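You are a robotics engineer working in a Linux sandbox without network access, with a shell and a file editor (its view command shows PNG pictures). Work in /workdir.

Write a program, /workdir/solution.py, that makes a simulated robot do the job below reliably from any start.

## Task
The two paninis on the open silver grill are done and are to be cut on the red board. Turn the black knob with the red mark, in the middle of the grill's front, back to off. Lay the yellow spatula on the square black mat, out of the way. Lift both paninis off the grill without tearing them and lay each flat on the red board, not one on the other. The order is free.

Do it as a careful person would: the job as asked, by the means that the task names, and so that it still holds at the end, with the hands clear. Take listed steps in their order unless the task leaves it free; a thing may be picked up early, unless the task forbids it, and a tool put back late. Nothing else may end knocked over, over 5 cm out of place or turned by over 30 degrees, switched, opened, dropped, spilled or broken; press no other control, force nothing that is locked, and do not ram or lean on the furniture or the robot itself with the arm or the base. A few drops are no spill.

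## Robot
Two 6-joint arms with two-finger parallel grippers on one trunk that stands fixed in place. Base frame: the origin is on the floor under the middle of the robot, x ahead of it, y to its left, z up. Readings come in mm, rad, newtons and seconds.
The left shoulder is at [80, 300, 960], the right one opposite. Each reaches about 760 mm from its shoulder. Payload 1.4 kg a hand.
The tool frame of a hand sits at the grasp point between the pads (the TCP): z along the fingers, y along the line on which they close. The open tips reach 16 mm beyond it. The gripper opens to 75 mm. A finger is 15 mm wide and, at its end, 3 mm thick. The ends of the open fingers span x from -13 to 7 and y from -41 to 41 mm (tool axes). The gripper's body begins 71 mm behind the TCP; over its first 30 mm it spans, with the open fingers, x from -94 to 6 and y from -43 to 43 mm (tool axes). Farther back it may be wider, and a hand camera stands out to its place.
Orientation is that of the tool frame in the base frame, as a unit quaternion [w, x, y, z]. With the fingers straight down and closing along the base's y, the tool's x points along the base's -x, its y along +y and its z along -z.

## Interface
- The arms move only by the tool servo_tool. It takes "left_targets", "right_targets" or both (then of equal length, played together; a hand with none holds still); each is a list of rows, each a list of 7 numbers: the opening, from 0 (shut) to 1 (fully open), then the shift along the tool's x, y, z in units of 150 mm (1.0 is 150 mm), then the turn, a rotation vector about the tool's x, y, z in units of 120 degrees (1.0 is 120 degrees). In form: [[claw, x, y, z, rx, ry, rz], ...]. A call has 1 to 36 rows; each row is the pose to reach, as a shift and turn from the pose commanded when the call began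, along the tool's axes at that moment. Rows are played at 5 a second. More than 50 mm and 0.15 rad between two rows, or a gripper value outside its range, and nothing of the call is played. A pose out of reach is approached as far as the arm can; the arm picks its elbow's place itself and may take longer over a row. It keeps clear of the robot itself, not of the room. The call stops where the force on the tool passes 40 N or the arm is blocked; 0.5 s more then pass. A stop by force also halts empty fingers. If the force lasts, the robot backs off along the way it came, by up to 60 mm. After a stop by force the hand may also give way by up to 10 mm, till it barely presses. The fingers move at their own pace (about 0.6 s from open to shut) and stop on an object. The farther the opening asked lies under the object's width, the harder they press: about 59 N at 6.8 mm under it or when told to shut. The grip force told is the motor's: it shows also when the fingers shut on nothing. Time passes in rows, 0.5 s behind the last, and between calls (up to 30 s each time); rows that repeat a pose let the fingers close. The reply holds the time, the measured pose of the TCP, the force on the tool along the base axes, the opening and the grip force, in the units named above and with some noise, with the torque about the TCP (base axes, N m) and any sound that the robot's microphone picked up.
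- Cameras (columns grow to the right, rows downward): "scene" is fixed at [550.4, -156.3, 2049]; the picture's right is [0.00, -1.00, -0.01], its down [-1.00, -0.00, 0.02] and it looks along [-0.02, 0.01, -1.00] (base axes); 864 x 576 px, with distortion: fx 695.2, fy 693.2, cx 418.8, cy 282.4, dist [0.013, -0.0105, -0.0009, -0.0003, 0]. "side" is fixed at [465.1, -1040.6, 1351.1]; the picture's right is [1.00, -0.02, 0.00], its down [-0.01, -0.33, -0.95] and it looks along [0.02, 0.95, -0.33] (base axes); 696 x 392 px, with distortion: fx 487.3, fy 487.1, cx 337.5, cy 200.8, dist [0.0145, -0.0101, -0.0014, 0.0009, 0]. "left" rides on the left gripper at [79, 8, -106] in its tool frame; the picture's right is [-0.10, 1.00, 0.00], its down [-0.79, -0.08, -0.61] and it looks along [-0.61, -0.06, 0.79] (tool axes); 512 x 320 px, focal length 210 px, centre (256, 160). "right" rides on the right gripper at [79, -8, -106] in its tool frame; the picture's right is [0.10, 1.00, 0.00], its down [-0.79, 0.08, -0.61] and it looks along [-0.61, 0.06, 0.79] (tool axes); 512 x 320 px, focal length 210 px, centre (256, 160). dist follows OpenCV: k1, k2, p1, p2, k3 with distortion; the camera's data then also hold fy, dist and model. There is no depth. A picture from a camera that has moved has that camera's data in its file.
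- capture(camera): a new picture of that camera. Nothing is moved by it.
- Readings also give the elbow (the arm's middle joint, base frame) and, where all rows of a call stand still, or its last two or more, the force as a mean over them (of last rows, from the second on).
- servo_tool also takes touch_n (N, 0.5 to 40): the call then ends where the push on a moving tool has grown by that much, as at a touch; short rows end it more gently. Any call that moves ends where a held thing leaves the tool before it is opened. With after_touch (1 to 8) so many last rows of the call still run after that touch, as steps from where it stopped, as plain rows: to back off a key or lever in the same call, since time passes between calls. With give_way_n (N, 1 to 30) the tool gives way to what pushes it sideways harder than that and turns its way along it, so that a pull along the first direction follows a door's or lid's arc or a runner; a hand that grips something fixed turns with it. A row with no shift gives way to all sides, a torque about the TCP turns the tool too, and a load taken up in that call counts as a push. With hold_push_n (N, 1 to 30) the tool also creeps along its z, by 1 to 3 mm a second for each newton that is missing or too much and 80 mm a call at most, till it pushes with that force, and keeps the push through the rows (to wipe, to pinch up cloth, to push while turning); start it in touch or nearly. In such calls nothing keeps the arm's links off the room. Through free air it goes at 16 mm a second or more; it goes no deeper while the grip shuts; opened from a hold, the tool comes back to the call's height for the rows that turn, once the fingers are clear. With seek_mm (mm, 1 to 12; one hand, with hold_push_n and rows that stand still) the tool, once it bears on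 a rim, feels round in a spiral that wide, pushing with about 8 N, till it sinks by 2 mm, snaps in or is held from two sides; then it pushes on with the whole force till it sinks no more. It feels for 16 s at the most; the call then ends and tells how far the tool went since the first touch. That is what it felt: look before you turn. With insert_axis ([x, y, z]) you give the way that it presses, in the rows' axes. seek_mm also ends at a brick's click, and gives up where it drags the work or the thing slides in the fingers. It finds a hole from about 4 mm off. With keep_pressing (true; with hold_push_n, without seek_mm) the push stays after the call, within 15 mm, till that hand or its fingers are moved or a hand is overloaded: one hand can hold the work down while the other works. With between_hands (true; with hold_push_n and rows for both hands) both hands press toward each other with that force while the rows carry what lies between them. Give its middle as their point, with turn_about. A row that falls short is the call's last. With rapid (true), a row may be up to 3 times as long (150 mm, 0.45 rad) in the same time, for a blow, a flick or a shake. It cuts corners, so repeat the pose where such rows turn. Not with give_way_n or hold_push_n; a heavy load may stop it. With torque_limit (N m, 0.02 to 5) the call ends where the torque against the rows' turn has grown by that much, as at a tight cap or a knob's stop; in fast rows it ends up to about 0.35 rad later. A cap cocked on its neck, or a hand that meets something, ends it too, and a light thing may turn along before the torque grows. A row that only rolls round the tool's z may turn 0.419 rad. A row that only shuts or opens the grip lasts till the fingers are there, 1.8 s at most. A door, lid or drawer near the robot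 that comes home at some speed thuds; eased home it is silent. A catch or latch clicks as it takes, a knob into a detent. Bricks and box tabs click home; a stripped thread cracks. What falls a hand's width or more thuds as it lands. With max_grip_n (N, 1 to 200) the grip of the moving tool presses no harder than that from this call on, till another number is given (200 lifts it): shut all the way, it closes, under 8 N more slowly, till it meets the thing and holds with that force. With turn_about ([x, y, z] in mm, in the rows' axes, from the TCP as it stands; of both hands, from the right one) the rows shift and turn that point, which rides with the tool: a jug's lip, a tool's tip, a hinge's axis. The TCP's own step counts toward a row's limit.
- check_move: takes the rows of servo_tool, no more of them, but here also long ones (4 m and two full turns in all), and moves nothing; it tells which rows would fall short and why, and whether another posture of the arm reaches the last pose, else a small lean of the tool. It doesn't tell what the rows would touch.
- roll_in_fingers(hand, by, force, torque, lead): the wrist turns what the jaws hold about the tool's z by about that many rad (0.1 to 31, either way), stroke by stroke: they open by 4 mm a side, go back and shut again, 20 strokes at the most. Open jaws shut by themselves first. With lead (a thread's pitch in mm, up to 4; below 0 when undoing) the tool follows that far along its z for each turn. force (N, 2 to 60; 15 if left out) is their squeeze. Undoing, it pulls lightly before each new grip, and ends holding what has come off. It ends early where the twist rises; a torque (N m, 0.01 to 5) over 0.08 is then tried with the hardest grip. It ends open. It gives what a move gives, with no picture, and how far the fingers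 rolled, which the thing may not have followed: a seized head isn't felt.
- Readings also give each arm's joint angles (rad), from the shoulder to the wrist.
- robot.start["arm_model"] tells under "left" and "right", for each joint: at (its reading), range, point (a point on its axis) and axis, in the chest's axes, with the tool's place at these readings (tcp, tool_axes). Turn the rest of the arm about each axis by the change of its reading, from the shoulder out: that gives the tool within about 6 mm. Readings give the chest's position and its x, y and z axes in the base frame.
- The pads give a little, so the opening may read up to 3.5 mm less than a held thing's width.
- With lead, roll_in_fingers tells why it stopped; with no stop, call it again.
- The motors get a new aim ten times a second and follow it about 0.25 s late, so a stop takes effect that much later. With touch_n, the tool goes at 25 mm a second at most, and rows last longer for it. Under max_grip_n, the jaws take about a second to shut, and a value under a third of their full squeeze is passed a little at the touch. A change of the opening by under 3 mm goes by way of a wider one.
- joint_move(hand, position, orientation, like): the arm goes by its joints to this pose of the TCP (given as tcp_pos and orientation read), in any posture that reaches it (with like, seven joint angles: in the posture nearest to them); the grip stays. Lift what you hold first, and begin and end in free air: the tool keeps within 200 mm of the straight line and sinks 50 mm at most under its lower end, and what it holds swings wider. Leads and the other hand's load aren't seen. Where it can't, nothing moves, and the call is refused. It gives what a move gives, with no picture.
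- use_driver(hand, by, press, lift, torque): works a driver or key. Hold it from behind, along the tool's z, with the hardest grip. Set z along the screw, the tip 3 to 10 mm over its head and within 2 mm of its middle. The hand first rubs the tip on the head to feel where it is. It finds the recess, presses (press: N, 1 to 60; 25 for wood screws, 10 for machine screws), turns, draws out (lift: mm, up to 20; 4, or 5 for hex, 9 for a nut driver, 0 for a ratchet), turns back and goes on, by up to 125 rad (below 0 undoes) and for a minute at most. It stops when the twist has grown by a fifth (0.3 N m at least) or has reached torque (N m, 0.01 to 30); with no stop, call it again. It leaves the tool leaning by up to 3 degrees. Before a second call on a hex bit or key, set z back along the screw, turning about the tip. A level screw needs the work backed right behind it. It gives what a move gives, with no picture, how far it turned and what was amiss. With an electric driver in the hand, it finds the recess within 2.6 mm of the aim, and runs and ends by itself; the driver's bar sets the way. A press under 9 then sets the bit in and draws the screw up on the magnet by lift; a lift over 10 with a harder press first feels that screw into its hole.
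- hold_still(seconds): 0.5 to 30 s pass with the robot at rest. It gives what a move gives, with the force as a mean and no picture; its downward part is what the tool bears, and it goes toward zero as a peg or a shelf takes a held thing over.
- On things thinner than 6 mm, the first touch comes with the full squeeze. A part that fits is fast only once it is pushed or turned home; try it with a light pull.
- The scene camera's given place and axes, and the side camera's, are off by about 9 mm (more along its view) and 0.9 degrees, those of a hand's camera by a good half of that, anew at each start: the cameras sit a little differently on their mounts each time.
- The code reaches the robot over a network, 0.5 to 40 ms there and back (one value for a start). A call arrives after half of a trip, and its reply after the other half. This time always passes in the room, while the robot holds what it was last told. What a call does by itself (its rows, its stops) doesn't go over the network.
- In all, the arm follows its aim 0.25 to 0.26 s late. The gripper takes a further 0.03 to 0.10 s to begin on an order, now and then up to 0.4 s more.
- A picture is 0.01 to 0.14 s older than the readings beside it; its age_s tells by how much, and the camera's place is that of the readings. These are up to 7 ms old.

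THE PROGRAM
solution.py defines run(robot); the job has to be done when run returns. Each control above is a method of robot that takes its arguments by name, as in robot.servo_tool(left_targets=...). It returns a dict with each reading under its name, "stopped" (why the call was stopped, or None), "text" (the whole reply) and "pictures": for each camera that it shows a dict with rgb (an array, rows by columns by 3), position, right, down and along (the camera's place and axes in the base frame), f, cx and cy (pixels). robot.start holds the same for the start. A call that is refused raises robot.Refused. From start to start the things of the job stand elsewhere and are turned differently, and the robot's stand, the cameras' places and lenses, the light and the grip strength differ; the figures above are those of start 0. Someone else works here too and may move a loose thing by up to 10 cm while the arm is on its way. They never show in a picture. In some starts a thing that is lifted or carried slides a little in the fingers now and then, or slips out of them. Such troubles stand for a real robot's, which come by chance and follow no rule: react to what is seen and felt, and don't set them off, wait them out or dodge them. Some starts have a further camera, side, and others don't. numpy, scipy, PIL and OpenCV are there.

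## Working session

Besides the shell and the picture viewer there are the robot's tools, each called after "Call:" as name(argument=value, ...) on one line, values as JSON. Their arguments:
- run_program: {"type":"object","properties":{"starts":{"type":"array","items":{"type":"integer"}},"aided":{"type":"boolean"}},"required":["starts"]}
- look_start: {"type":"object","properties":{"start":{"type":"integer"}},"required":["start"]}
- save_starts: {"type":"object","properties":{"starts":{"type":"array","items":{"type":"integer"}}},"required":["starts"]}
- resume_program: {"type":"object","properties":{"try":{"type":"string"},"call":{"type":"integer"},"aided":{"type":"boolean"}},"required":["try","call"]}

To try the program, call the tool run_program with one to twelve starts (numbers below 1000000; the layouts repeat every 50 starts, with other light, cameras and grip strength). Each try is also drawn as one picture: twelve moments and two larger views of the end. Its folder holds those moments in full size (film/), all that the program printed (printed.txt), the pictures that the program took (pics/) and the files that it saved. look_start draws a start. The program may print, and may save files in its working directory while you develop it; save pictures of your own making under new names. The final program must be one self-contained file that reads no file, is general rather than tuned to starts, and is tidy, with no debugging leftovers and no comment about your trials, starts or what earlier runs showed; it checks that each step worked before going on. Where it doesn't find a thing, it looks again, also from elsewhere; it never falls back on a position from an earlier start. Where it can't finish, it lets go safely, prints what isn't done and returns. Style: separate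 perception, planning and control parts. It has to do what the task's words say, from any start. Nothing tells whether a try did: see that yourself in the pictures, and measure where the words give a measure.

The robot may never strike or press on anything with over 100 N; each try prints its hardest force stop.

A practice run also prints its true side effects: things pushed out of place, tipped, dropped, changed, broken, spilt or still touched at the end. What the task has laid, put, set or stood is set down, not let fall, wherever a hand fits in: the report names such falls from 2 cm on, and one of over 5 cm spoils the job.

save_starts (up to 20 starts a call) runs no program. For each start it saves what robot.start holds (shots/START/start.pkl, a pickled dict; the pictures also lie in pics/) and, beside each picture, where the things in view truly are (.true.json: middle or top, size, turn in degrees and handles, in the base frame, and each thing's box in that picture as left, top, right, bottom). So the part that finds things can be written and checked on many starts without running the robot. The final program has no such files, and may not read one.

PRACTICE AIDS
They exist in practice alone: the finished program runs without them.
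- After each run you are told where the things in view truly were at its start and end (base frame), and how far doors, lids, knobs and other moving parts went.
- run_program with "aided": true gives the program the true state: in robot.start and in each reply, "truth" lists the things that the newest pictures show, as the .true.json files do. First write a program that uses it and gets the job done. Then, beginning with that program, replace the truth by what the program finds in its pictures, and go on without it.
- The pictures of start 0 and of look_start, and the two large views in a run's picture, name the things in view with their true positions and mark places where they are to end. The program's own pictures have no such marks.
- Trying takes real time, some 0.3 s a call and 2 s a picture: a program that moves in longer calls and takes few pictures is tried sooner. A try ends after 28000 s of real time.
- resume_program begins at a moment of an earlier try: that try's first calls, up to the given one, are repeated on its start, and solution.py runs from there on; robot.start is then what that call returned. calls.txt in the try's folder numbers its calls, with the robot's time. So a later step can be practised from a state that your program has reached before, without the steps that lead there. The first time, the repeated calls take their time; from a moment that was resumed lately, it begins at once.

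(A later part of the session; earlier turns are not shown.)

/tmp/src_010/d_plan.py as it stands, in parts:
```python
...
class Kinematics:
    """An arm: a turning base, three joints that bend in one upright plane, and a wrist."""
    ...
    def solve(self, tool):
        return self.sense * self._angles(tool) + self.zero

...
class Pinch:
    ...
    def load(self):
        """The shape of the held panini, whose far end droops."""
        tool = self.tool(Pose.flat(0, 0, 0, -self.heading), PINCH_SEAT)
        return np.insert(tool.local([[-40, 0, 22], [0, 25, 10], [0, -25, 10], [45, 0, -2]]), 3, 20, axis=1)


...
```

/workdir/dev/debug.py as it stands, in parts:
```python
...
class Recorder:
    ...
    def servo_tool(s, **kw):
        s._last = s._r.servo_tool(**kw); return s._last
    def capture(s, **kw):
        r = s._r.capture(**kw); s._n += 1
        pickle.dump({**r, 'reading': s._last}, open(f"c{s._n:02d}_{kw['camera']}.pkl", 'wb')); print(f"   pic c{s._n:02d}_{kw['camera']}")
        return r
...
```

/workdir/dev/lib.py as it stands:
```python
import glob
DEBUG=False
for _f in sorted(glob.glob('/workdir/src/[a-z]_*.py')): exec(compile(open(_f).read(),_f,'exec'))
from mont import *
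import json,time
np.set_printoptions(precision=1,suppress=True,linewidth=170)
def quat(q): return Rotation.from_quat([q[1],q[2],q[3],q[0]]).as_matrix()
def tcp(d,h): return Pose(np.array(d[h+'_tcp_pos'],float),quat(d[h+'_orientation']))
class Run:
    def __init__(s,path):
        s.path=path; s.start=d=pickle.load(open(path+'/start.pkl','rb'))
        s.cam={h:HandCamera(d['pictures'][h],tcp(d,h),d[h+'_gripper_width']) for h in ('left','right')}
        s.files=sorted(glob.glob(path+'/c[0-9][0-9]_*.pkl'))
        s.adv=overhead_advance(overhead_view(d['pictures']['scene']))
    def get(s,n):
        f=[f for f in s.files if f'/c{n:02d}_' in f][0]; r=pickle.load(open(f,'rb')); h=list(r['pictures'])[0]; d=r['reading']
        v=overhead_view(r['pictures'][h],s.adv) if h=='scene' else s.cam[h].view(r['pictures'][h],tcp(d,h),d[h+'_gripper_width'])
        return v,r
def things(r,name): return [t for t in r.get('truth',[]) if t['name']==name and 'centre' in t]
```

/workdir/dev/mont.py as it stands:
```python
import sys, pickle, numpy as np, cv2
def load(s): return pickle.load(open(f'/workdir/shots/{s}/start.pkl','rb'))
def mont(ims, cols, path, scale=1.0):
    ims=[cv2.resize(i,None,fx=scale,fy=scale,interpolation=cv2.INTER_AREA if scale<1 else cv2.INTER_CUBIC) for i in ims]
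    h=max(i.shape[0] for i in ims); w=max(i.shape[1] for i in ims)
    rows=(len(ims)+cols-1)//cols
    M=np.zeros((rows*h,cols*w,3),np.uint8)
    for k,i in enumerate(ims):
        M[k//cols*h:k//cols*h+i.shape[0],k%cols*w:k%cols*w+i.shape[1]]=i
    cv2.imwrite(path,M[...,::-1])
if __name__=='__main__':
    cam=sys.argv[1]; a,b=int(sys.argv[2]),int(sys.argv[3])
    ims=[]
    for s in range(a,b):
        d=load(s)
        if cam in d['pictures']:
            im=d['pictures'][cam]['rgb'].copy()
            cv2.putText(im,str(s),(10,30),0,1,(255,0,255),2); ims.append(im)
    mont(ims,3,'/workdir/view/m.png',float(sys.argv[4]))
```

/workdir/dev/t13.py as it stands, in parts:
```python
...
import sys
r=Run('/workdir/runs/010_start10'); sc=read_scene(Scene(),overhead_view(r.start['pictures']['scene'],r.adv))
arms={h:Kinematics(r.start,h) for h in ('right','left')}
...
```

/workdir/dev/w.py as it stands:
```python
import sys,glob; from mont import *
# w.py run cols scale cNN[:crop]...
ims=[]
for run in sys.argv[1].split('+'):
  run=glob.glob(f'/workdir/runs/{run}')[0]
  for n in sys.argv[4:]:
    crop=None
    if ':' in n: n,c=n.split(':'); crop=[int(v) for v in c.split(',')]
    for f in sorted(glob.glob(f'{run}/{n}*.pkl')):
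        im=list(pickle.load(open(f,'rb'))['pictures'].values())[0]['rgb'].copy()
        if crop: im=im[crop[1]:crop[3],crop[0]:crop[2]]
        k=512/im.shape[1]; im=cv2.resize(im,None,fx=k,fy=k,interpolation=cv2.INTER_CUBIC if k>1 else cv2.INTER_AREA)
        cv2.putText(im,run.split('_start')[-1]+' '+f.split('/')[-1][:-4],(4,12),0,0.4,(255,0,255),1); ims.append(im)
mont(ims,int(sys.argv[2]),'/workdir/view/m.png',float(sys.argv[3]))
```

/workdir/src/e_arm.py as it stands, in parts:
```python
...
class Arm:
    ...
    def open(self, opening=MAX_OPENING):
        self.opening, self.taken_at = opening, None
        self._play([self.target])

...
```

View /workdir/runs/011_start19/film.png

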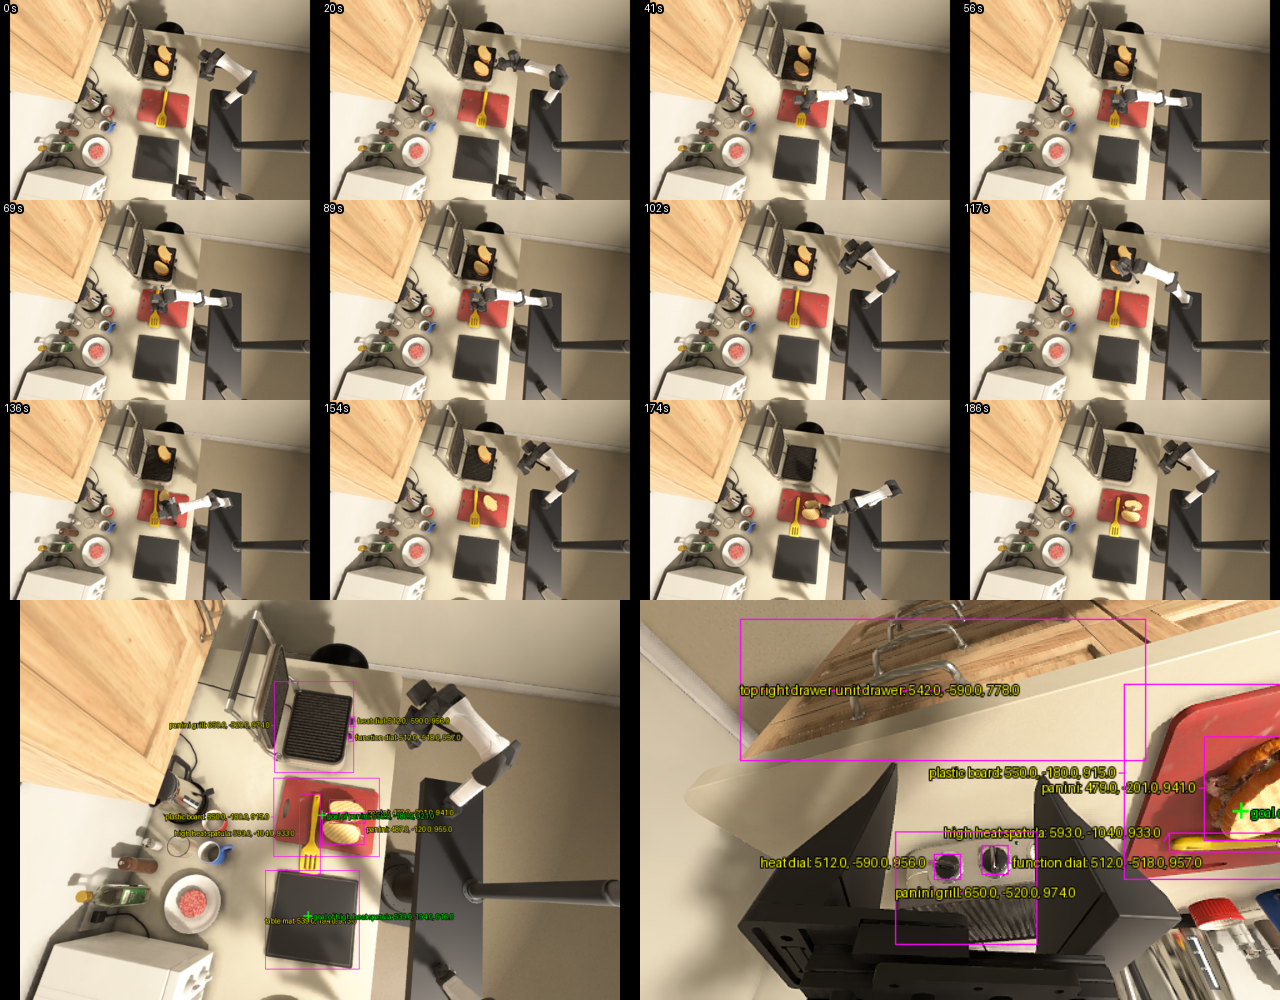

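```bash
cd /workdir; sed -n '24,27p;35p;37p' runs/011_start19/printed.txt | cut -c1-900; sed -n '20,36p' runs/011_start19/calls.txt | cut -c1-400; cd dev; cat > t14.py <<'EOF'
from lib import *
np.set_printoptions(precision=2)
r=Run('/workdir/runs/011_start19'); k=Kinematics(r.start,'right'); print(k.low,k.high,k.zero)
for n in (6,7,8,9):
    v,rep=r.get(n); d=rep['reading']; print(n,d['time'],d['right_joint angles'],d['right_elbow'],k.solve(tcp(d,'right')),tcp(d,'right').R[:,2])
EOF
python3 t14.py; python3 w.py 011_start19 2 1.0 c06 c07 c08:250,150,650,400 c09:250,150,650,400
```

```text
SCENE G [ 635 -529 1004]-0 B [ 541 -187  921]-0 M [532 187 916]2 S [ 542 -188  916]90 -384 [('[ 611 -459 1004]-39', -199), ('[ 609 -596 1004]-55', -347)]
34.6 r travel n20 p[ 541 -213 1018] e[ 8.6 -0.8  6.2] 2.1d F[-10  -3  -7] M[  4 -30   1] w75.1 g0.0   
   pic c06_right
   spatula share 0.92 [16.  15.8  8.7] 2.0
44.2 r move n7 p[ 616 -173  986] e[ 58.9  11.3 -31.9] 11.4d F[-3  0 -8] M[-1  1 -2] w17.8 g30.8 S602,-170,955/-89.0/11 stopped in row 6 (right hand): the force on the tool passed its limit at 40 N (the readings are from after the stop); the commanded pose is now the measured one right hand out of reach, approached as far as the arm can: row 5 (row 5: joint 4 at its end (1 is at the shoulder); short by 11.0 mm and 0.07 rad) | stops so far: 1, the hardest at 40 N
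46.2 r move n3 p[ 611 -175  974] e[  8.5   9.2 -63.2] 2.1d F[-3 -1 -4] M[ 3 -3  2] w75.1 g0.1  stopped in row 2 (right hand): the force on the tool passed its limit at 40 N (the readings are from after the stop); the commanded pose is now the measured one right hand out of reach, approached as far as the arm can: row 2 (row 2: the arm can't take that pose from this posture; short by 25.0 mm and 0.0 rad) | stops so far: 2, the hardest at 40 N
20 29.2 s capture
21 34.6 s servo_tool
22 34.6 s capture
23 35.9 s servo_tool
24 36.6 s servo_tool
25 38.4 s servo_tool
26 38.4 s capture
27 40.6 s servo_tool
28 42.5 s servo_tool
29 44.2 s servo_tool
30 45.4 s servo_tool
31 46.2 s servo_tool
32 47.5 s servo_tool
33 48.8 s servo_tool
34 49.9 s servo_tool
35 49.9 s capture
36 51.8 s servo_tool
[-2.58 -1.54  0.03 -1.54  0.03 -2.06] [3.02 2.06 3.05 1.54 3.11 2.06] [-0.   -0.    0.24 -0.24  0.    0.  ]
6 34.6 [0.194, 0.712, 0.0, 0.71, 1.424, 1.358, -1.363] [249.0, -263.2, 1160.1] [ 0.19  0.71  0.71  1.43  1.36 -1.36] [ 0.24  0.26 -0.94]
7 38.4 [0.239, 0.794, 0.0, 0.843, 1.262, 1.36, -1.363] [261.9, -250.9, 1145.0] [ 0.24  0.79  0.85  1.26  1.36 -1.36] [ 0.18  0.26 -0.95]
8 49.9 [0.234, 0.958, 0.0, 0.445, 1.264, 1.358, -1.363] [289.1, -245.0, 1112.0] [ 0.23  0.96  0.45  1.26  1.36 -1.36] [ 0.38  0.31 -0.87]
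9 59.1 [0.227, 0.977, 0.0, 0.436, 1.279, 1.358, -1.37] [293.1, -246.1, 1108.0] [ 0.23  0.97  0.45  1.27  1.36 -1.37] [ 0.37  0.3  -0.88]
```

View /workdir/view/m.png

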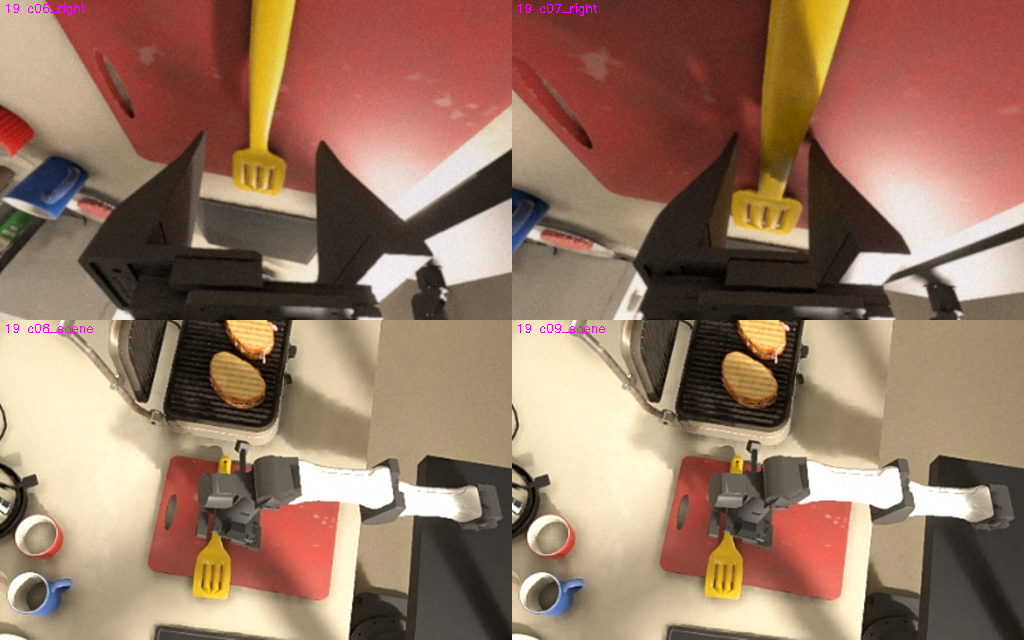

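```bash
cd /workdir; cat > solution.py <<'EOF'
import numpy as np, pickle
from scipy.spatial.transform import Rotation
def show(tag, r):
    print(tag, r['time'], r['right_tcp_pos'], r['right_joint angles'], r['right_force'], r['right_moment'], r.get('stopped'), [x for x in r['text'].split('\n') if not x.startswith(('left_', 'right_', 'time', 'chest', 'stopped'))] if 'text' in r else '')
def run(robot):
    r = robot.start; show('start', r)
    w, x, y, z = r['right_orientation']; R = Rotation.from_quat([x, y, z, w]).as_matrix()
    up = R.T @ np.array([0, 0, 1.0])
    print(robot.check_move(right_targets=[[0, *(up * d / 150), 0, 0, 0] for d in (15, 30, 45)])['text'])
    for i in range(6):
        r = robot.servo_tool(right_targets=[[0, *(up * 8 / 150), 0, 0, 0]]); show(i, r)
    for c in ('scene', 'side', 'left'):
        try: robot.capture(camera=c)
        except Exception as e: print(e)
EOF
```

```text
(no output)
```

Call:
resume_program(try="011_start19", call=27, aided=true)

```text
start 19: the program ran to its end; ended at 45 s after 10 calls; force stops 0; side effects: spatula is still touched; picture: runs/012_start19/film.png
truly, at the start (base frame, mm): function dial middle [512.0, -518.0, 957.0], turned to 80.5 degrees (shut 0.0, open 80.0); high heat spatula middle [550.0, -181.0, 936.0], turned -90.0 degrees; table mat top [539.0, 194.0, 916.0], turned 3.0 degrees; panini middle [620.0, -457.0, 1024.0]; board top [550.0, -180.0, 921.0], turned 0.0 degrees; panini middle [616.0, -590.0, 1024.0]; table mat middle [539.0, 194.0, 913.0], turned 3.0 degrees; heat dial middle [512.0, -590.0, 956.0], turned to 216.0 degrees (shut 0.0, open 216.0); dinner plate middle [550.0, 600.0, 922.0], turned -90.0 degrees; panini grill middle [650.0, -520.0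, 974.0], turned -90.0 degrees; top right drawer unit drawer middle [542.0, -590.0, 778.0], slid to 0.0 (shut 0.0, open 475.0); plastic board middle [550.0, -180.0, 915.0], turned 0.0 degrees; left cabinet drawer middle [542.0, 555.0, 778.0], slid to 0.0 (shut 0.0, open 475.0)
truly, at the end (base frame, mm): function dial middle [512.0, -518.0, 957.0], turned to -0.5 degrees (shut 0.0, open 80.0); high heat spatula middle [590.0, -172.0, 989.0], turned -89.0 degrees; table mat top [539.0, 194.0, 916.0], turned 3.0 degrees; panini middle [620.0, -457.0, 1024.0]; board top [550.0, -180.0, 921.0], turned 0.0 degrees; panini middle [616.0, -590.0, 1024.0]; plastic board middle [550.0, -180.0, 915.0], turned 0.0 degrees; middle cabinet drawer middle [542.0, -15.0, 778.0], slid to 0.0 (shut 0.0, open 475.0); dinner plate middle [550.0, 600.0, 922.0], turned -90.0 degrees; panini grill middle [650.0, -520.0, 974.0], turned -90.0 degrees; table mat middle [539.0, 194.0, 913.0], turned 3.0 degrees; left cabinet drawer middle [542.0, 555.0, 778.0], slid to 0.0 (shut 0.0, open 475.0); ramekin middle [970.0, -75.0, 933.0], turned -90.0 degrees; mug middle [920.0, 35.0, 957.0], turned -150.0 degrees; heat dial middle [512.0, -590.0, 956.0], turned to 216.0 degrees (shut 0.0, open 216.0); kettle switch middle [1018.0, -187.0, 948.0], turned to 0.0 degrees (shut 0.0, open 14.0)
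truly, parts that move: function dial turns from 0 (shut) to 80 (open) degrees: 80.5 at the start, -2.1 to 80.5 on the way, -0.5 at the end; heat dial turns from 0 (shut) to 216 (open) degrees: 216 at the start, 216 to 216 on the way, 216 at the end; top right drawer unit drawer slides from 0 (shut) to 475 (open) mm: 0 at the start, 0 to 0 on the way, 0 at the end; left cabinet drawer slides from 0 (shut) to 475 (open) mm: 0 at the start, 0 to 0 on the way, 0 at the end; second right drawer unit drawer slides from 0 (shut) to 475 (open) mm: 0 at the start, 0 to 0 on the way, 0 at the end; upper grill plate turns from 0 (shut) to 21 (open) degrees: 2.6 at the start, 2.1 to 2.6 on the way, 2.1 at the end; grill lid turns from 0 (shut) to 90 (open) degrees: 90 at the start, 90 to 90 on the way, 90 at the end; middle cabinet drawer slides from 0 (shut) to 475 (open) mm: 0 at the start, 0 to 0 on the way, 0 at the end
start 40.6 [556.8, -184.5, 949.1] [0.241, 0.791, 0.0, 0.848, 1.244, 1.356, -1.361] [6.1, 0.7, 4.1] [0.0, 0.12, -0.06] None ["right joints allow a turn about the tool's z of: [0.698, -0.524]"]
every row is in reach
0 41.4 [555.0, -184.9, 953.3] [0.241, 0.789, 0.0, 0.833, 1.265, 1.356, -1.361] [-7.8, -2.0, -4.3] [-0.03, -0.05, -0.03] None ["right joints allow a turn about the tool's z of: [0.524, -0.524]"]
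1 42.1 [555.9, -184.8, 962.7] [0.241, 0.798, 0.0, 0.78, 1.302, 1.356, -1.361] [-8.1, -1.7, -2.7] [0.01, -0.09, -0.02] None ["right joints allow a turn about the tool's z of: [0.349, -0.524]"]
2 42.9 [556.4, -185.1, 971.2] [0.241, 0.817, 0.0, 0.714, 1.351, 1.356, -1.361] [-8.1, -1.6, -3.5] [0.0, -0.06, -0.04] None ["right joints allow a turn about the tool's z of: [0.349, -0.524]"]
3 43.6 [559.3, -183.8, 979.4] [0.241, 0.843, 0.0, 0.632, 1.393, 1.356, -1.361] [-11.1, -1.8, -5.8] [0.04, -0.17, -0.01] None ["right joints allow a turn about the tool's z of: [0.175, -0.524]"]
4 44.4 [580.4, -178.9, 994.4] [0.241, 0.876, 0.0, 0.538, 1.365, 1.356, -1.363] [-13.7, -4.1, -8.7] [0.18, -0.82, -0.06] None ["right joints allow a turn about the tool's z of: [0.0, -0.524]"]
5 45.1 [596.0, -174.8, 1008.9] [0.241, 0.894, 0.0, 0.468, 1.335, 1.356, -1.358] [-10.5, -2.8, -7.6] [0.36, -1.31, 0.06] None ["right joints allow a turn about the tool's z of: [0.0, -0.524]"]
```

```bash
cd /workdir; cat > solution.py <<'EOF'
import numpy as np, pickle
from scipy.spatial.transform import Rotation
def show(tag, r):
    print(tag, r['time'], r['right_tcp_pos'], r['right_joint angles'], r['right_force'], r['right_moment'], r.get('stopped'), r['right_gripper_width'])
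def run(robot):
    r = robot.start; show('start', r)
    w, x, y, z = r['right_orientation']; R = Rotation.from_quat([x, y, z, w]).as_matrix()
    up = R.T @ np.array([0, 0, 1.0])
    show('open', robot.servo_tool(right_targets=[[0.7, 0, 0, 0, 0, 0, 0]]))
    for i in range(6):
        r = robot.servo_tool(right_targets=[[0.7, *(up * 8 / 150), 0, 0, 0]]); show(i, r)
    show('hold', robot.hold_still(seconds=2))
    for c in ('scene', 'side', 'left'):
        try: robot.capture(camera=c)
        except Exception as e: print(e)
    for i in range(4):
        r = robot.servo_tool(right_targets=[[0.7, *(-up * 8 / 150), 0, 0, 0]]); show(i, r)
EOF
```

```text
(no output)
```

Call:
resume_program(try="011_start19", call=27, aided=true)

```text
start 19: the program ran to its end; ended at 52 s after 15 calls; force stops 0; side effects: none; picture: runs/013_start19/film.png
truly, at the start (base frame, mm): function dial middle [512.0, -518.0, 957.0], turned to 80.5 degrees (shut 0.0, open 80.0); high heat spatula middle [550.0, -181.0, 936.0], turned -90.0 degrees; table mat top [539.0, 194.0, 916.0], turned 3.0 degrees; panini middle [620.0, -457.0, 1024.0]; board top [550.0, -180.0, 921.0], turned 0.0 degrees; panini middle [616.0, -590.0, 1024.0]; table mat middle [539.0, 194.0, 913.0], turned 3.0 degrees; heat dial middle [512.0, -590.0, 956.0], turned to 216.0 degrees (shut 0.0, open 216.0); dinner plate middle [550.0, 600.0, 922.0], turned -90.0 degrees; panini grill middle [650.0, -520.0, 974.0], turned -90.0 degrees; top right drawer unit drawer middle [542.0, -590.0, 778.0], slid to 0.0 (shut 0.0, open 475.0); plastic board middle [550.0, -180.0, 915.0], turned 0.0 degrees; left cabinet drawer middle [542.0, 555.0, 778.0], slid to 0.0 (shut 0.0, open 475.0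)
truly, at the end (base frame, mm): function dial middle [512.0, -518.0, 957.0], turned to -0.5 degrees (shut 0.0, open 80.0); high heat spatula middle [554.0, -181.0, 936.0], turned -90.0 degrees; table mat top [539.0, 194.0, 916.0], turned 3.0 degrees; panini middle [620.0, -457.0, 1024.0]; board top [550.0, -180.0, 921.0], turned 0.0 degrees; panini middle [616.0, -590.0, 1024.0]; plastic board middle [550.0, -180.0, 915.0], turned 0.0 degrees; middle cabinet drawer middle [542.0, -15.0, 778.0], slid to 0.0 (shut 0.0, open 475.0); dinner plate middle [550.0, 600.0, 922.0], turned -90.0 degrees; panini grill middle [650.0, -520.0, 974.0], turned -90.0 degrees; table mat middle [539.0, 194.0, 913.0], turned 3.0 degrees; left cabinet drawer middle [542.0, 555.0, 778.0], slid to 0.0 (shut 0.0, open 475.0); heat dial middle [512.0, -590.0, 956.0], turned to 216.0 degrees (shut 0.0, open 216.0); ramekin middle [970.0, -75.0, 933.0], turned -90.0 degrees; mug middle [920.0, 35.0, 957.0], turned -150.0 degrees
truly, parts that move: function dial turns from 0 (shut) to 80 (open) degrees: 80.5 at the start, -0.5 to 80.5 on the way, -0.5 at the end; heat dial turns from 0 (shut) to 216 (open) degrees: 216 at the start, 216 to 216 on the way, 216 at the end; top right drawer unit drawer slides from 0 (shut) to 475 (open) mm: 0 at the start, 0 to 0 on the way, 0 at the end; left cabinet drawer slides from 0 (shut) to 475 (open) mm: 0 at the start, 0 to 0 on the way, 0 at the end; middle cabinet drawer slides from 0 (shut) to 475 (open) mm: 0 at the start, 0 to 0 on the way, 0 at the end; upper grill plate turns from 0 (shut) to 21 (open) degrees: 2.1 at the start, 2.1 to 2.1 on the way, 2.1 at the end; kettle switch turns from 0 (shut) to 14 (open) degrees: 0 at the start, 0 to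 0 on the way, 0 at the end
start 40.6 [556.8, -184.5, 949.1] [0.241, 0.791, 0.0, 0.848, 1.244, 1.356, -1.361] [6.1, 0.7, 4.1] [0.0, 0.12, -0.06] None 17.8
open 41.7 [564.2, -183.8, 950.6] [0.241, 0.789, 0.0, 0.853, 1.21, 1.363, -1.36] [3.7, 0.0, 2.2] [0.0, 0.04, 0.01] None 52.5
0 42.5 [557.0, -185.7, 958.2] [0.239, 0.785, 0.0, 0.822, 1.267, 1.358, -1.361] [-11.1, -2.6, -4.6] [-0.04, -0.03, -0.09] None 52.5
1 43.2 [556.4, -185.4, 965.5] [0.241, 0.799, 0.0, 0.766, 1.311, 1.36, -1.361] [-8.4, -1.9, -3.5] [-0.02, -0.02, 0.0] None 52.5
2 44.0 [557.5, -184.8, 974.2] [0.241, 0.826, 0.0, 0.686, 1.365, 1.36, -1.361] [-10.9, -2.1, -4.1] [-0.02, -0.05, -0.01] None 52.5
3 44.7 [563.7, -183.6, 981.7] [0.241, 0.85, 0.0, 0.614, 1.388, 1.36, -1.361] [-11.7, -2.5, -6.2] [0.0, -0.28, -0.04] None 52.5
4 45.6 [590.5, -177.4, 1005.1] [0.241, 0.885, 0.0, 0.492, 1.346, 1.358, -1.361] [-3.7, -0.1, -3.6] [0.18, -1.03, -0.05] None 52.5
5 46.3 [609.1, -171.9, 1018.8] [0.241, 0.913, 0.0, 0.419, 1.302, 1.36, -1.361] [-10.5, -2.0, -8.8] [0.37, -1.67, -0.05] None 52.5
hold 48.8 [606.2, -172.5, 1007.8] [0.243, 0.913, 0.0, 0.45, 1.302, 1.36, -1.361] [-23.0, -4.4, -15.4] [0.36, -1.71, 0.0] None 52.5
0 49.7 [593.3, -175.7, 984.4] [0.243, 0.932, 0.0, 0.48, 1.347, 1.36, -1.361] [10.4, 2.3, -0.7] [0.18, -0.93, 0.03] None 52.5
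1 50.5 [566.6, -182.5, 971.0] [0.241, 0.883, 0.0, 0.595, 1.389, 1.358, -1.361] [11.7, 1.9, 3.7] [0.04, -0.19, 0.01] None 52.5
2 51.3 [558.7, -184.5, 962.9] [0.241, 0.86, 0.0, 0.663, 1.375, 1.358, -1.361] [13.1, 2.3, 3.9] [-0.09, 0.07, -0.01] None 52.5
3 52.1 [556.8, -184.8, 954.1] [0.241, 0.836, 0.0, 0.744, 1.326, 1.358, -1.361] [11.3, 2.5, 2.8] [-0.03, 0.09, -0.01] None 52.5
```

```bash
cd /workdir; ls runs/013_start19/pics runs/013_start19/film | head -40; python3 - <<'EOF'
import pickle,cv2,glob,numpy as np
d=pickle.load(open('runs/011_start19/start.pkl','rb')); print(d['right_joint angles'],d['right_moment'],d['right_tcp_pos'],list(d['pictures']))
ims=[]
for f in sorted(glob.glob('runs/013_start19/pics/*.png'))[-3:]:
    im=cv2.imread(f); print(f,im.shape)
    if 'scene' in f: im=im[130:400,330:760]
    ims.append(cv2.resize(im,(860,int(860*im.shape[0]/im.shape[1])),interpolation=cv2.INTER_CUBIC))
cv2.imwrite('view/m.png',np.vstack(ims[-2:]))
EOF
```

```text
runs/013_start19/film:
00_38s.png
01_38s.png
02_44s.png
03_44s.png
04_44s.png
05_44s.png
06_49s.png
07_49s.png
08_49s.png
09_49s.png
10_52s.png
11_52s.png

runs/013_start19/pics:
044_scene.json
044_scene.png
045_side.json
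045_side.png
046_left.json
046_left.png
[-0.632, 0.023, 0.0, 1.583, 1.518, 1.567, -0.63] [-0.03, -0.03, -0.01] [240.0, -463.0, 1034.4] ['scene', 'right', 'left', 'side']
runs/013_start19/pics/044_scene.png (576, 864, 3)
runs/013_start19/pics/045_side.png (392, 696, 3)
runs/013_start19/pics/046_left.png (320, 512, 3)
```

View /workdir/view/m.png

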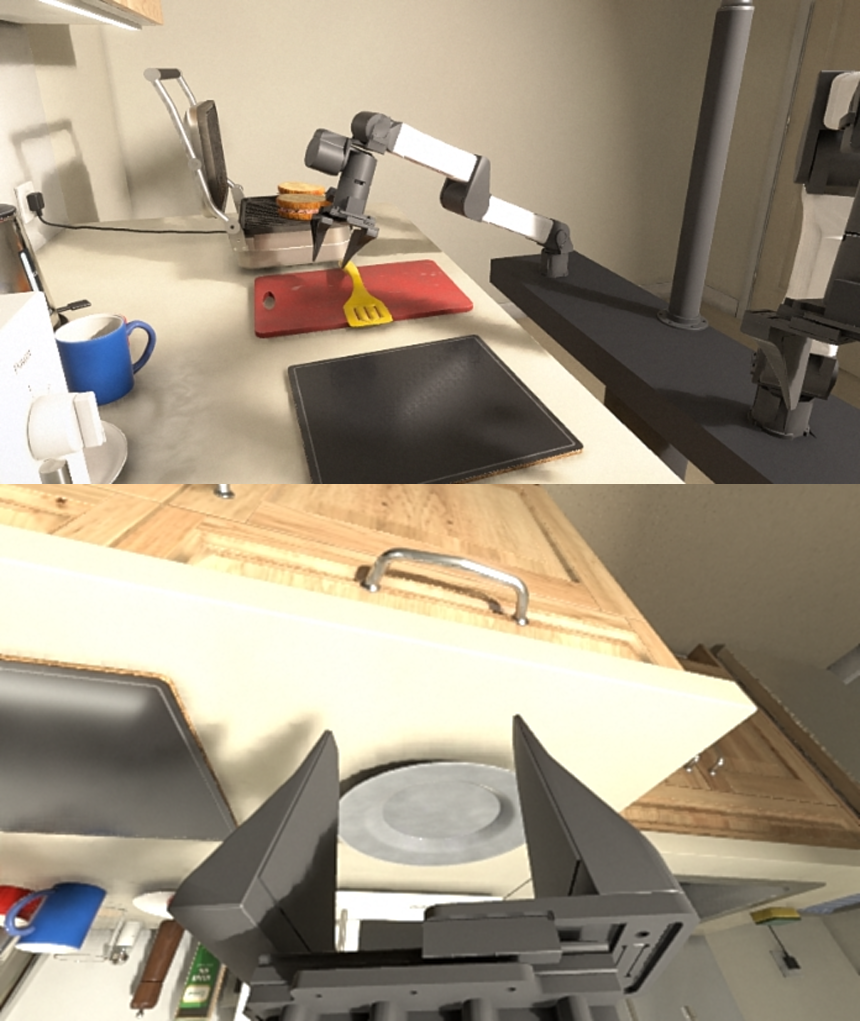

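```bash
cd /workdir; f(){ grep -v '^   pic\|hover' runs/011_start$1/printed.txt | sed -E 's/ M\[[^]]*\]//; s/ +/ /g' | awk -v a="$2" -v b="$3" '{t=$1+0; if(t>0) on=(t>=a&&t<=b)} on' | cut -c1-${4:-190}; }; echo 23; f 23 58 85; echo 20; f 20 105 128
```

```text
23
59.4 l travel n21 p[ 430 15 1015] e[-1.2 3.1 0.3] 0.6d F[-5 6 -3] w75.0 g0.2 M574,172,913 
 spatula share 0.83 [ 3.7 24. -0.6] 0.5
60.6 l move n3 p[438 34 973] e[-0.7 -1.3 -3.4] 0.3d F[ 6 -8 2] w48.0 g0.1 
61.3 l settle n1 p[438 35 973] e[-0.8 0.1 -3.5] 0.7d F[ 4 -5 -1] w48.0 g0.0 
62.1 l settle n1 p[439 36 976] e[-0.3 0.7 -1.1] 0.3d F[ 0 -2 -1] w48.0 g0.0 
63.8 l move n6 p[452 34 959] e[ 0.9 -0.1 14.9] 1.6d F[0 0 2] w48.0 g0.0 
66.2 l shut n2 p[457 32 961] e[ 5.9 -1.6 17.5] 3.2d F[-1 0 0] w0.9 g0.0 S466,27,934/-95.0/1 stopped in row 1 (left hand): the held thing left the tool; the commanded pose is now the measured
67.1 l shut n2 p[457 32 961] e[ 0. -0.1 0. ] 0.0d F[-1 0 0] w0.9 g0.0 
68.0 l shut n2 p[457 32 961] e[ 0. -0.1 0. ] 0.0d F[-1 0 -1] w0.9 g0.0 
spatula: the fingers missed its neck
69.0 l open n1 p[457 32 961] e[ 0. -0.1 0. ] 0.0d F[0 0 0] w26.0 g0.1 
70.1 l move n3 p[ 446 36 1004] e[ 2.4 1.4 -9.8] 1.3d F[-1 3 -4] w26.0 g0.0 
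75.0 l travel n21 p[ 271 501 1060] e[ 1.4 1. -0.3] 0.5d F[-2 -2 -2] w75.0 g0.1 
75.7 l park n0 p[ 271 501 1060] e[ 1.2 0.7 -0.4] 0.5d F[1 0 0] w75.0 g0.0 
SCENE G [ 641 -526 1004]0 B [ 543 -190 921]0 M [565 162 916]-65 S [459 16 918]84 -116 [('[ 615 -597 1004]-54', -344), ('[ 616 -463 1004]-36', -197)]
81.2 l travel n21 p[ 449 37 1012] e[-2.9 4.7 2.6] 0.9d F[-9 3 -4] w75.0 g0.0 M574,172,913 
 spatula share 0.92 [ 2.9 14.2 -7.2] 0.3
82.4 l move n3 p[456 39 969] e[-0.5 -0.3 2.9] 0.4d F[-2 0 0] w47.7 g0.1 
84.1 l move n6 p[462 23 944] e[1.1 1.5 7.2] 0.6d F[0 0 1] w47.7 g0.0 
20
105.0 r open n1 p[ 572 -144 937] e[ 1.8 -1.4 6.4] 1.1d F[2 2 2] w74.6 g0.0 P633,-178,941 A551,-179,915 
106.5 r move n5 p[ 536 -122 992] e[ 0.4 -0.1 -9.5] 1.1d F[-1 -1 -2] w74.6 g0.1 
110.1 r travel n15 p[ 272 -501 1059] e[ 2.4 -1.4 -0.7] 0.4d F[ 6 -2 5] w74.6 g0.0 
SCENE G [ 646 -521 1004]1 B [ 547 -183 921]0 M [440 151 916]22 S [432 130 916]67 17 [('[ 633 -179 921]-31', 48), ('[ 618 -590 1004]-54', -344)]
PINCH Pinch(hand='right', heading=10, tilt=55) [ 617.8 -590.4 1004. ] -53.5642082929086
113.5 r travel n11 p[ 550 -529 1051] e[-2.2 -0.8 0.8] 0.7d F[ 5 -2 3] w74.6 g0.1 
 panini share 0.90 [-2.9 4.1 -7.7] farther -3.1 [2. 1.8 0.1]
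114.5 r move n2 p[ 558 -532 1025] e[-1.8 1.3 7.5] 0.6d F[0 0 3] w74.6 g0.1 
115.2 r settle n1 p[ 559 -534 1018] e[-0.4 -0.2 0.4] 0.3d F[-6 1 -1] w74.6 g0.0 
116.4 r move n3 p[ 569 -538 1017] e[-2.5 7.3 -0.2] 0.9d F[-8 5 -3] w74.6 g0.0 
117.1 r settle n1 p[ 573 -539 1019] e[1.6 6.1 1.3] 0.9d F[1 2 4] w74.2 g0.1 P617,-590,1024 
118.4 r move n5 p[ 587 -546 1019] e[-7.9 20.8 2. ] 1.4d F[-6 1 -3] w74.6 g0.1 P629,-594,1024 stopped in row 4 (right hand): the force on the tool passed its limit at 40 N (the readings are f
paninis: stopped in row 4 (right hand): the force on the tool passed its limit at 40 N (the readings are from after the stop); the commanded pose is now the measured one
119.2 r open n1 p[ 587 -546 1020] e[0.1 0.2 0.3] 0.2d F[-1 0 -1] w74.6 g0.0 K-0.3 stops so far: 1, the hardest at 40 N
120.3 r move n3 p[ 565 -527 1051] e[-0.2 -0.5 -9. ] 1.3d F[ 0 -1 -3] w74.6 g0.0 stops so far: 1, the hardest at 40 N
123.0 r travel n11 p[ 272 -503 1061] e[ 1.7 -3.2 1.2] 0.6d F[ 3 -2 4] w74.6 g0.1 stops so far: 1, the hardest at 40 N
123.8 r park n0 p[ 270 -501 1059] e[ 0.5 -1.3 -0.8] 0.6d F[ 2 -2 2] w74.6 g0.1 stops so far: 1, the hardest at 40 N
SCENE G [ 646 -521 1004]0 B [ 547 -183 921]0 M [440 151 916]22 S [432 130 916]67 17 [('[ 633 -179 921]-31', 48), ('[ 631 -595 1004]-53', -348)]
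PINCH Pinch(hand='right', heading=15, tilt=55) [ 631.1 -594.5 1004. ] -53.32862827909548
127.2 r travel n11 p[ 560 -540 1049] e[-0.6 -1.3 -1.1] 0.5d F[ 4 -2 2] w74.6 g0.1 A551,-179,915 stops so far: 1, the hardest at 40 N
 panini share 0.89 [-1.3 4.1 -6.6] farther -2.0 [2.2 0.6 1.3]
```

```bash
cd /workdir; cat > dev/f.sh <<'EOF'
#!/bin/bash
# f.sh run t0 t1 [width]
grep -v 'hover' /workdir/runs/$1/printed.txt | sed -E 's/ +/ /g; s/stops so far.*//' | awk -v a="$2" -v b="$3" '{t=$1+0; if(t>0) on=(t>=a&&t<=b)} on' | cut -c1-${4:-170}
EOF
chmod +x dev/f.sh; dev/f.sh 011_start20 113 118.5 | grep -i 'pic\|move\|settle' | cut -c1-110;  grep -n -A22 -m1 PINCH runs/011_start14/printed.txt | sed -E 's/ +/ /g'| cut -c1-170
```

```text
 pic c22_right
114.5 r move n2 p[ 558 -532 1025] e[-1.8 1.3 7.5] 0.6d F[0 0 3] M[6 9 4] w74.6 g0.1 
115.2 r settle n1 p[ 559 -534 1018] e[-0.4 -0.2 0.4] 0.3d F[-6 1 -1] M[4 5 6] w74.6 g0.0 
 pic c23_right
116.4 r move n3 p[ 569 -538 1017] e[-2.5 7.3 -0.2] 0.9d F[-8 5 -3] M[ 1 12 -12] w74.6 g0.0 
117.1 r settle n1 p[ 573 -539 1019] e[1.6 6.1 1.3] 0.9d F[1 2 4] M[ 1 18 -17] w74.2 g0.1 P617,-590,1024 
118.4 r move n5 p[ 587 -546 1019] e[-7.9 20.8 2. ] 1.4d F[-6 1 -3] M[-8 -8 1] w74.6 g0.1 P629,-594,1024 stoppe
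62:PINCH Pinch(hand='right', heading=0, tilt=45) [ 613.5 -457.1 1004. ] -37.091908442134525
63-82.7 r travel n11 p[ 543 -404 1043] e[ 1.1 -1.3 -8.8] 1.2d F[ 8 -2 3] M[ 0 10 0] w75.0 g0.0 
64- pic c14_right
65- panini share 0.86 [0.3 7.8 6.2] farther -5.6 [-0.9 0.1 4.2]
66-83.7 r move n2 p[ 553 -405 1041] e[-1.4 -1.3 8.9] 0.9d F[ 1 -1 3] M[ 2 13 6] w75.0 g0.0 
67-84.4 r settle n1 p[ 554 -404 1026] e[-0.2 0.2 -6.5] 0.6d F[-4 1 -1] M[ 1 -4 9] w75.0 g0.1 
68-85.2 r settle n1 p[ 555 -404 1029] e[ 0.4 0.1 -2.9] 0.3d F[-3 0 -1] M[-2 4 0] w75.0 g0.0 
69- pic c15_right
70-86.4 r move n3 p[ 568 -411 1032] e[ 0.9 3.1 -0.3] 0.5d F[-9 1 -4] M[ -1 -10 -4] w75.0 g0.0 
71-87.2 r settle n1 p[ 567 -414 1032] e[ 0. -0.4 -0.1] 0.3d F[-2 1 -2] M[-1 -5 -5] w75.0 g0.1 
72-88.7 r move n5 p[ 591 -433 1033] e[-1.2 -0.3 0.7] 0.2d F[-13 2 -6] M[ -2 -9 -10] w75.0 g0.2 P638,-461,1024 
73- pic c16_right
74-92.0 r shut n2 p[ 592 -434 1034] e[-0.8 -0.5 2. ] 0.3d F[1 0 3] M[1 4 0] w46.9 g5.7 P642,-460,1024 
75-94.2 r move n8 p[ 575 -424 1074] e[-5.7 -0.4 -7.9] 2.0d F[-9 0 -7] M[ 3 -3 6] w43.9 g5.8 P622,-451,1048 
76- pic c17_right
77-97.4 r travel n17 p[ 592 -242 1023] e[ 22.9 -101.2 29.1] 3.0d F[-7 -4 -3] M[3 4 4] w32.9 g0.1 P643,-285,941 stopped in row 12 (right hand): the held thing left the too
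78-paninis: stopped in row 12 (right hand): the held thing left the tool; the commanded pose is now the measured one
79-98.6 r open n1 p[ 592 -246 1024] e[ 0.7 -3.4 1.1] 0.4d F[1 1 0] M[-2 2 -5] w74.5 g0.1 
80-99.7 r move n3 p[ 571 -235 1073] e[ 0. -5.6 4.1] 0.6d F[-5 -3 -4] M[ 2 -4 2] w74.5 g0.0 
81-102.8 r travel n13 p[ 272 -505 1060] e[ 1.9 -4.6 -0.1] 0.8d F[ 5 -4 3] M[ -2 0 -11] w74.5 g0.0 
82-103.6 r park n0 p[ 270 -502 1059] e[ 0. -1.5 -1.3] 0.4d F[ 0 2 -2] M[ -9 0 -11] w74.5 g0.0 
83- pic c18_scene
84-SCENE G [ 640 -519 1004]0 B [ 545 -182 921]0 M [545 239 916]-62 S [551 233 916]165 15 [('[ 639 -288 921]-43', -32), ('[ 612 -591 1004]-55', -346)]
```

```bash
cd /workdir/dev; python3 - <<'EOF'
from mont import *
import glob
ims=[]
for run,ns in (('011_start14',(14,15,16,17)),('011_start16',(14,15,16,17)),('011_start20',(22,23)),('010_start10',(23,24))):
    for n in ns:
        f=glob.glob(f'/workdir/runs/{run}/c{n}_*.pkl')[0]; im=list(pickle.load(open(f,'rb'))['pictures'].values())[0]['rgb'][:260,80:440].copy()
        cv2.putText(im,f"{run[-7:]} c{n}",(4,12),0,0.45,(255,0,255),1); ims.append(im)
mont(ims,4,'/workdir/view/m.png',1.0)
EOF
```

```text
(no output)
```

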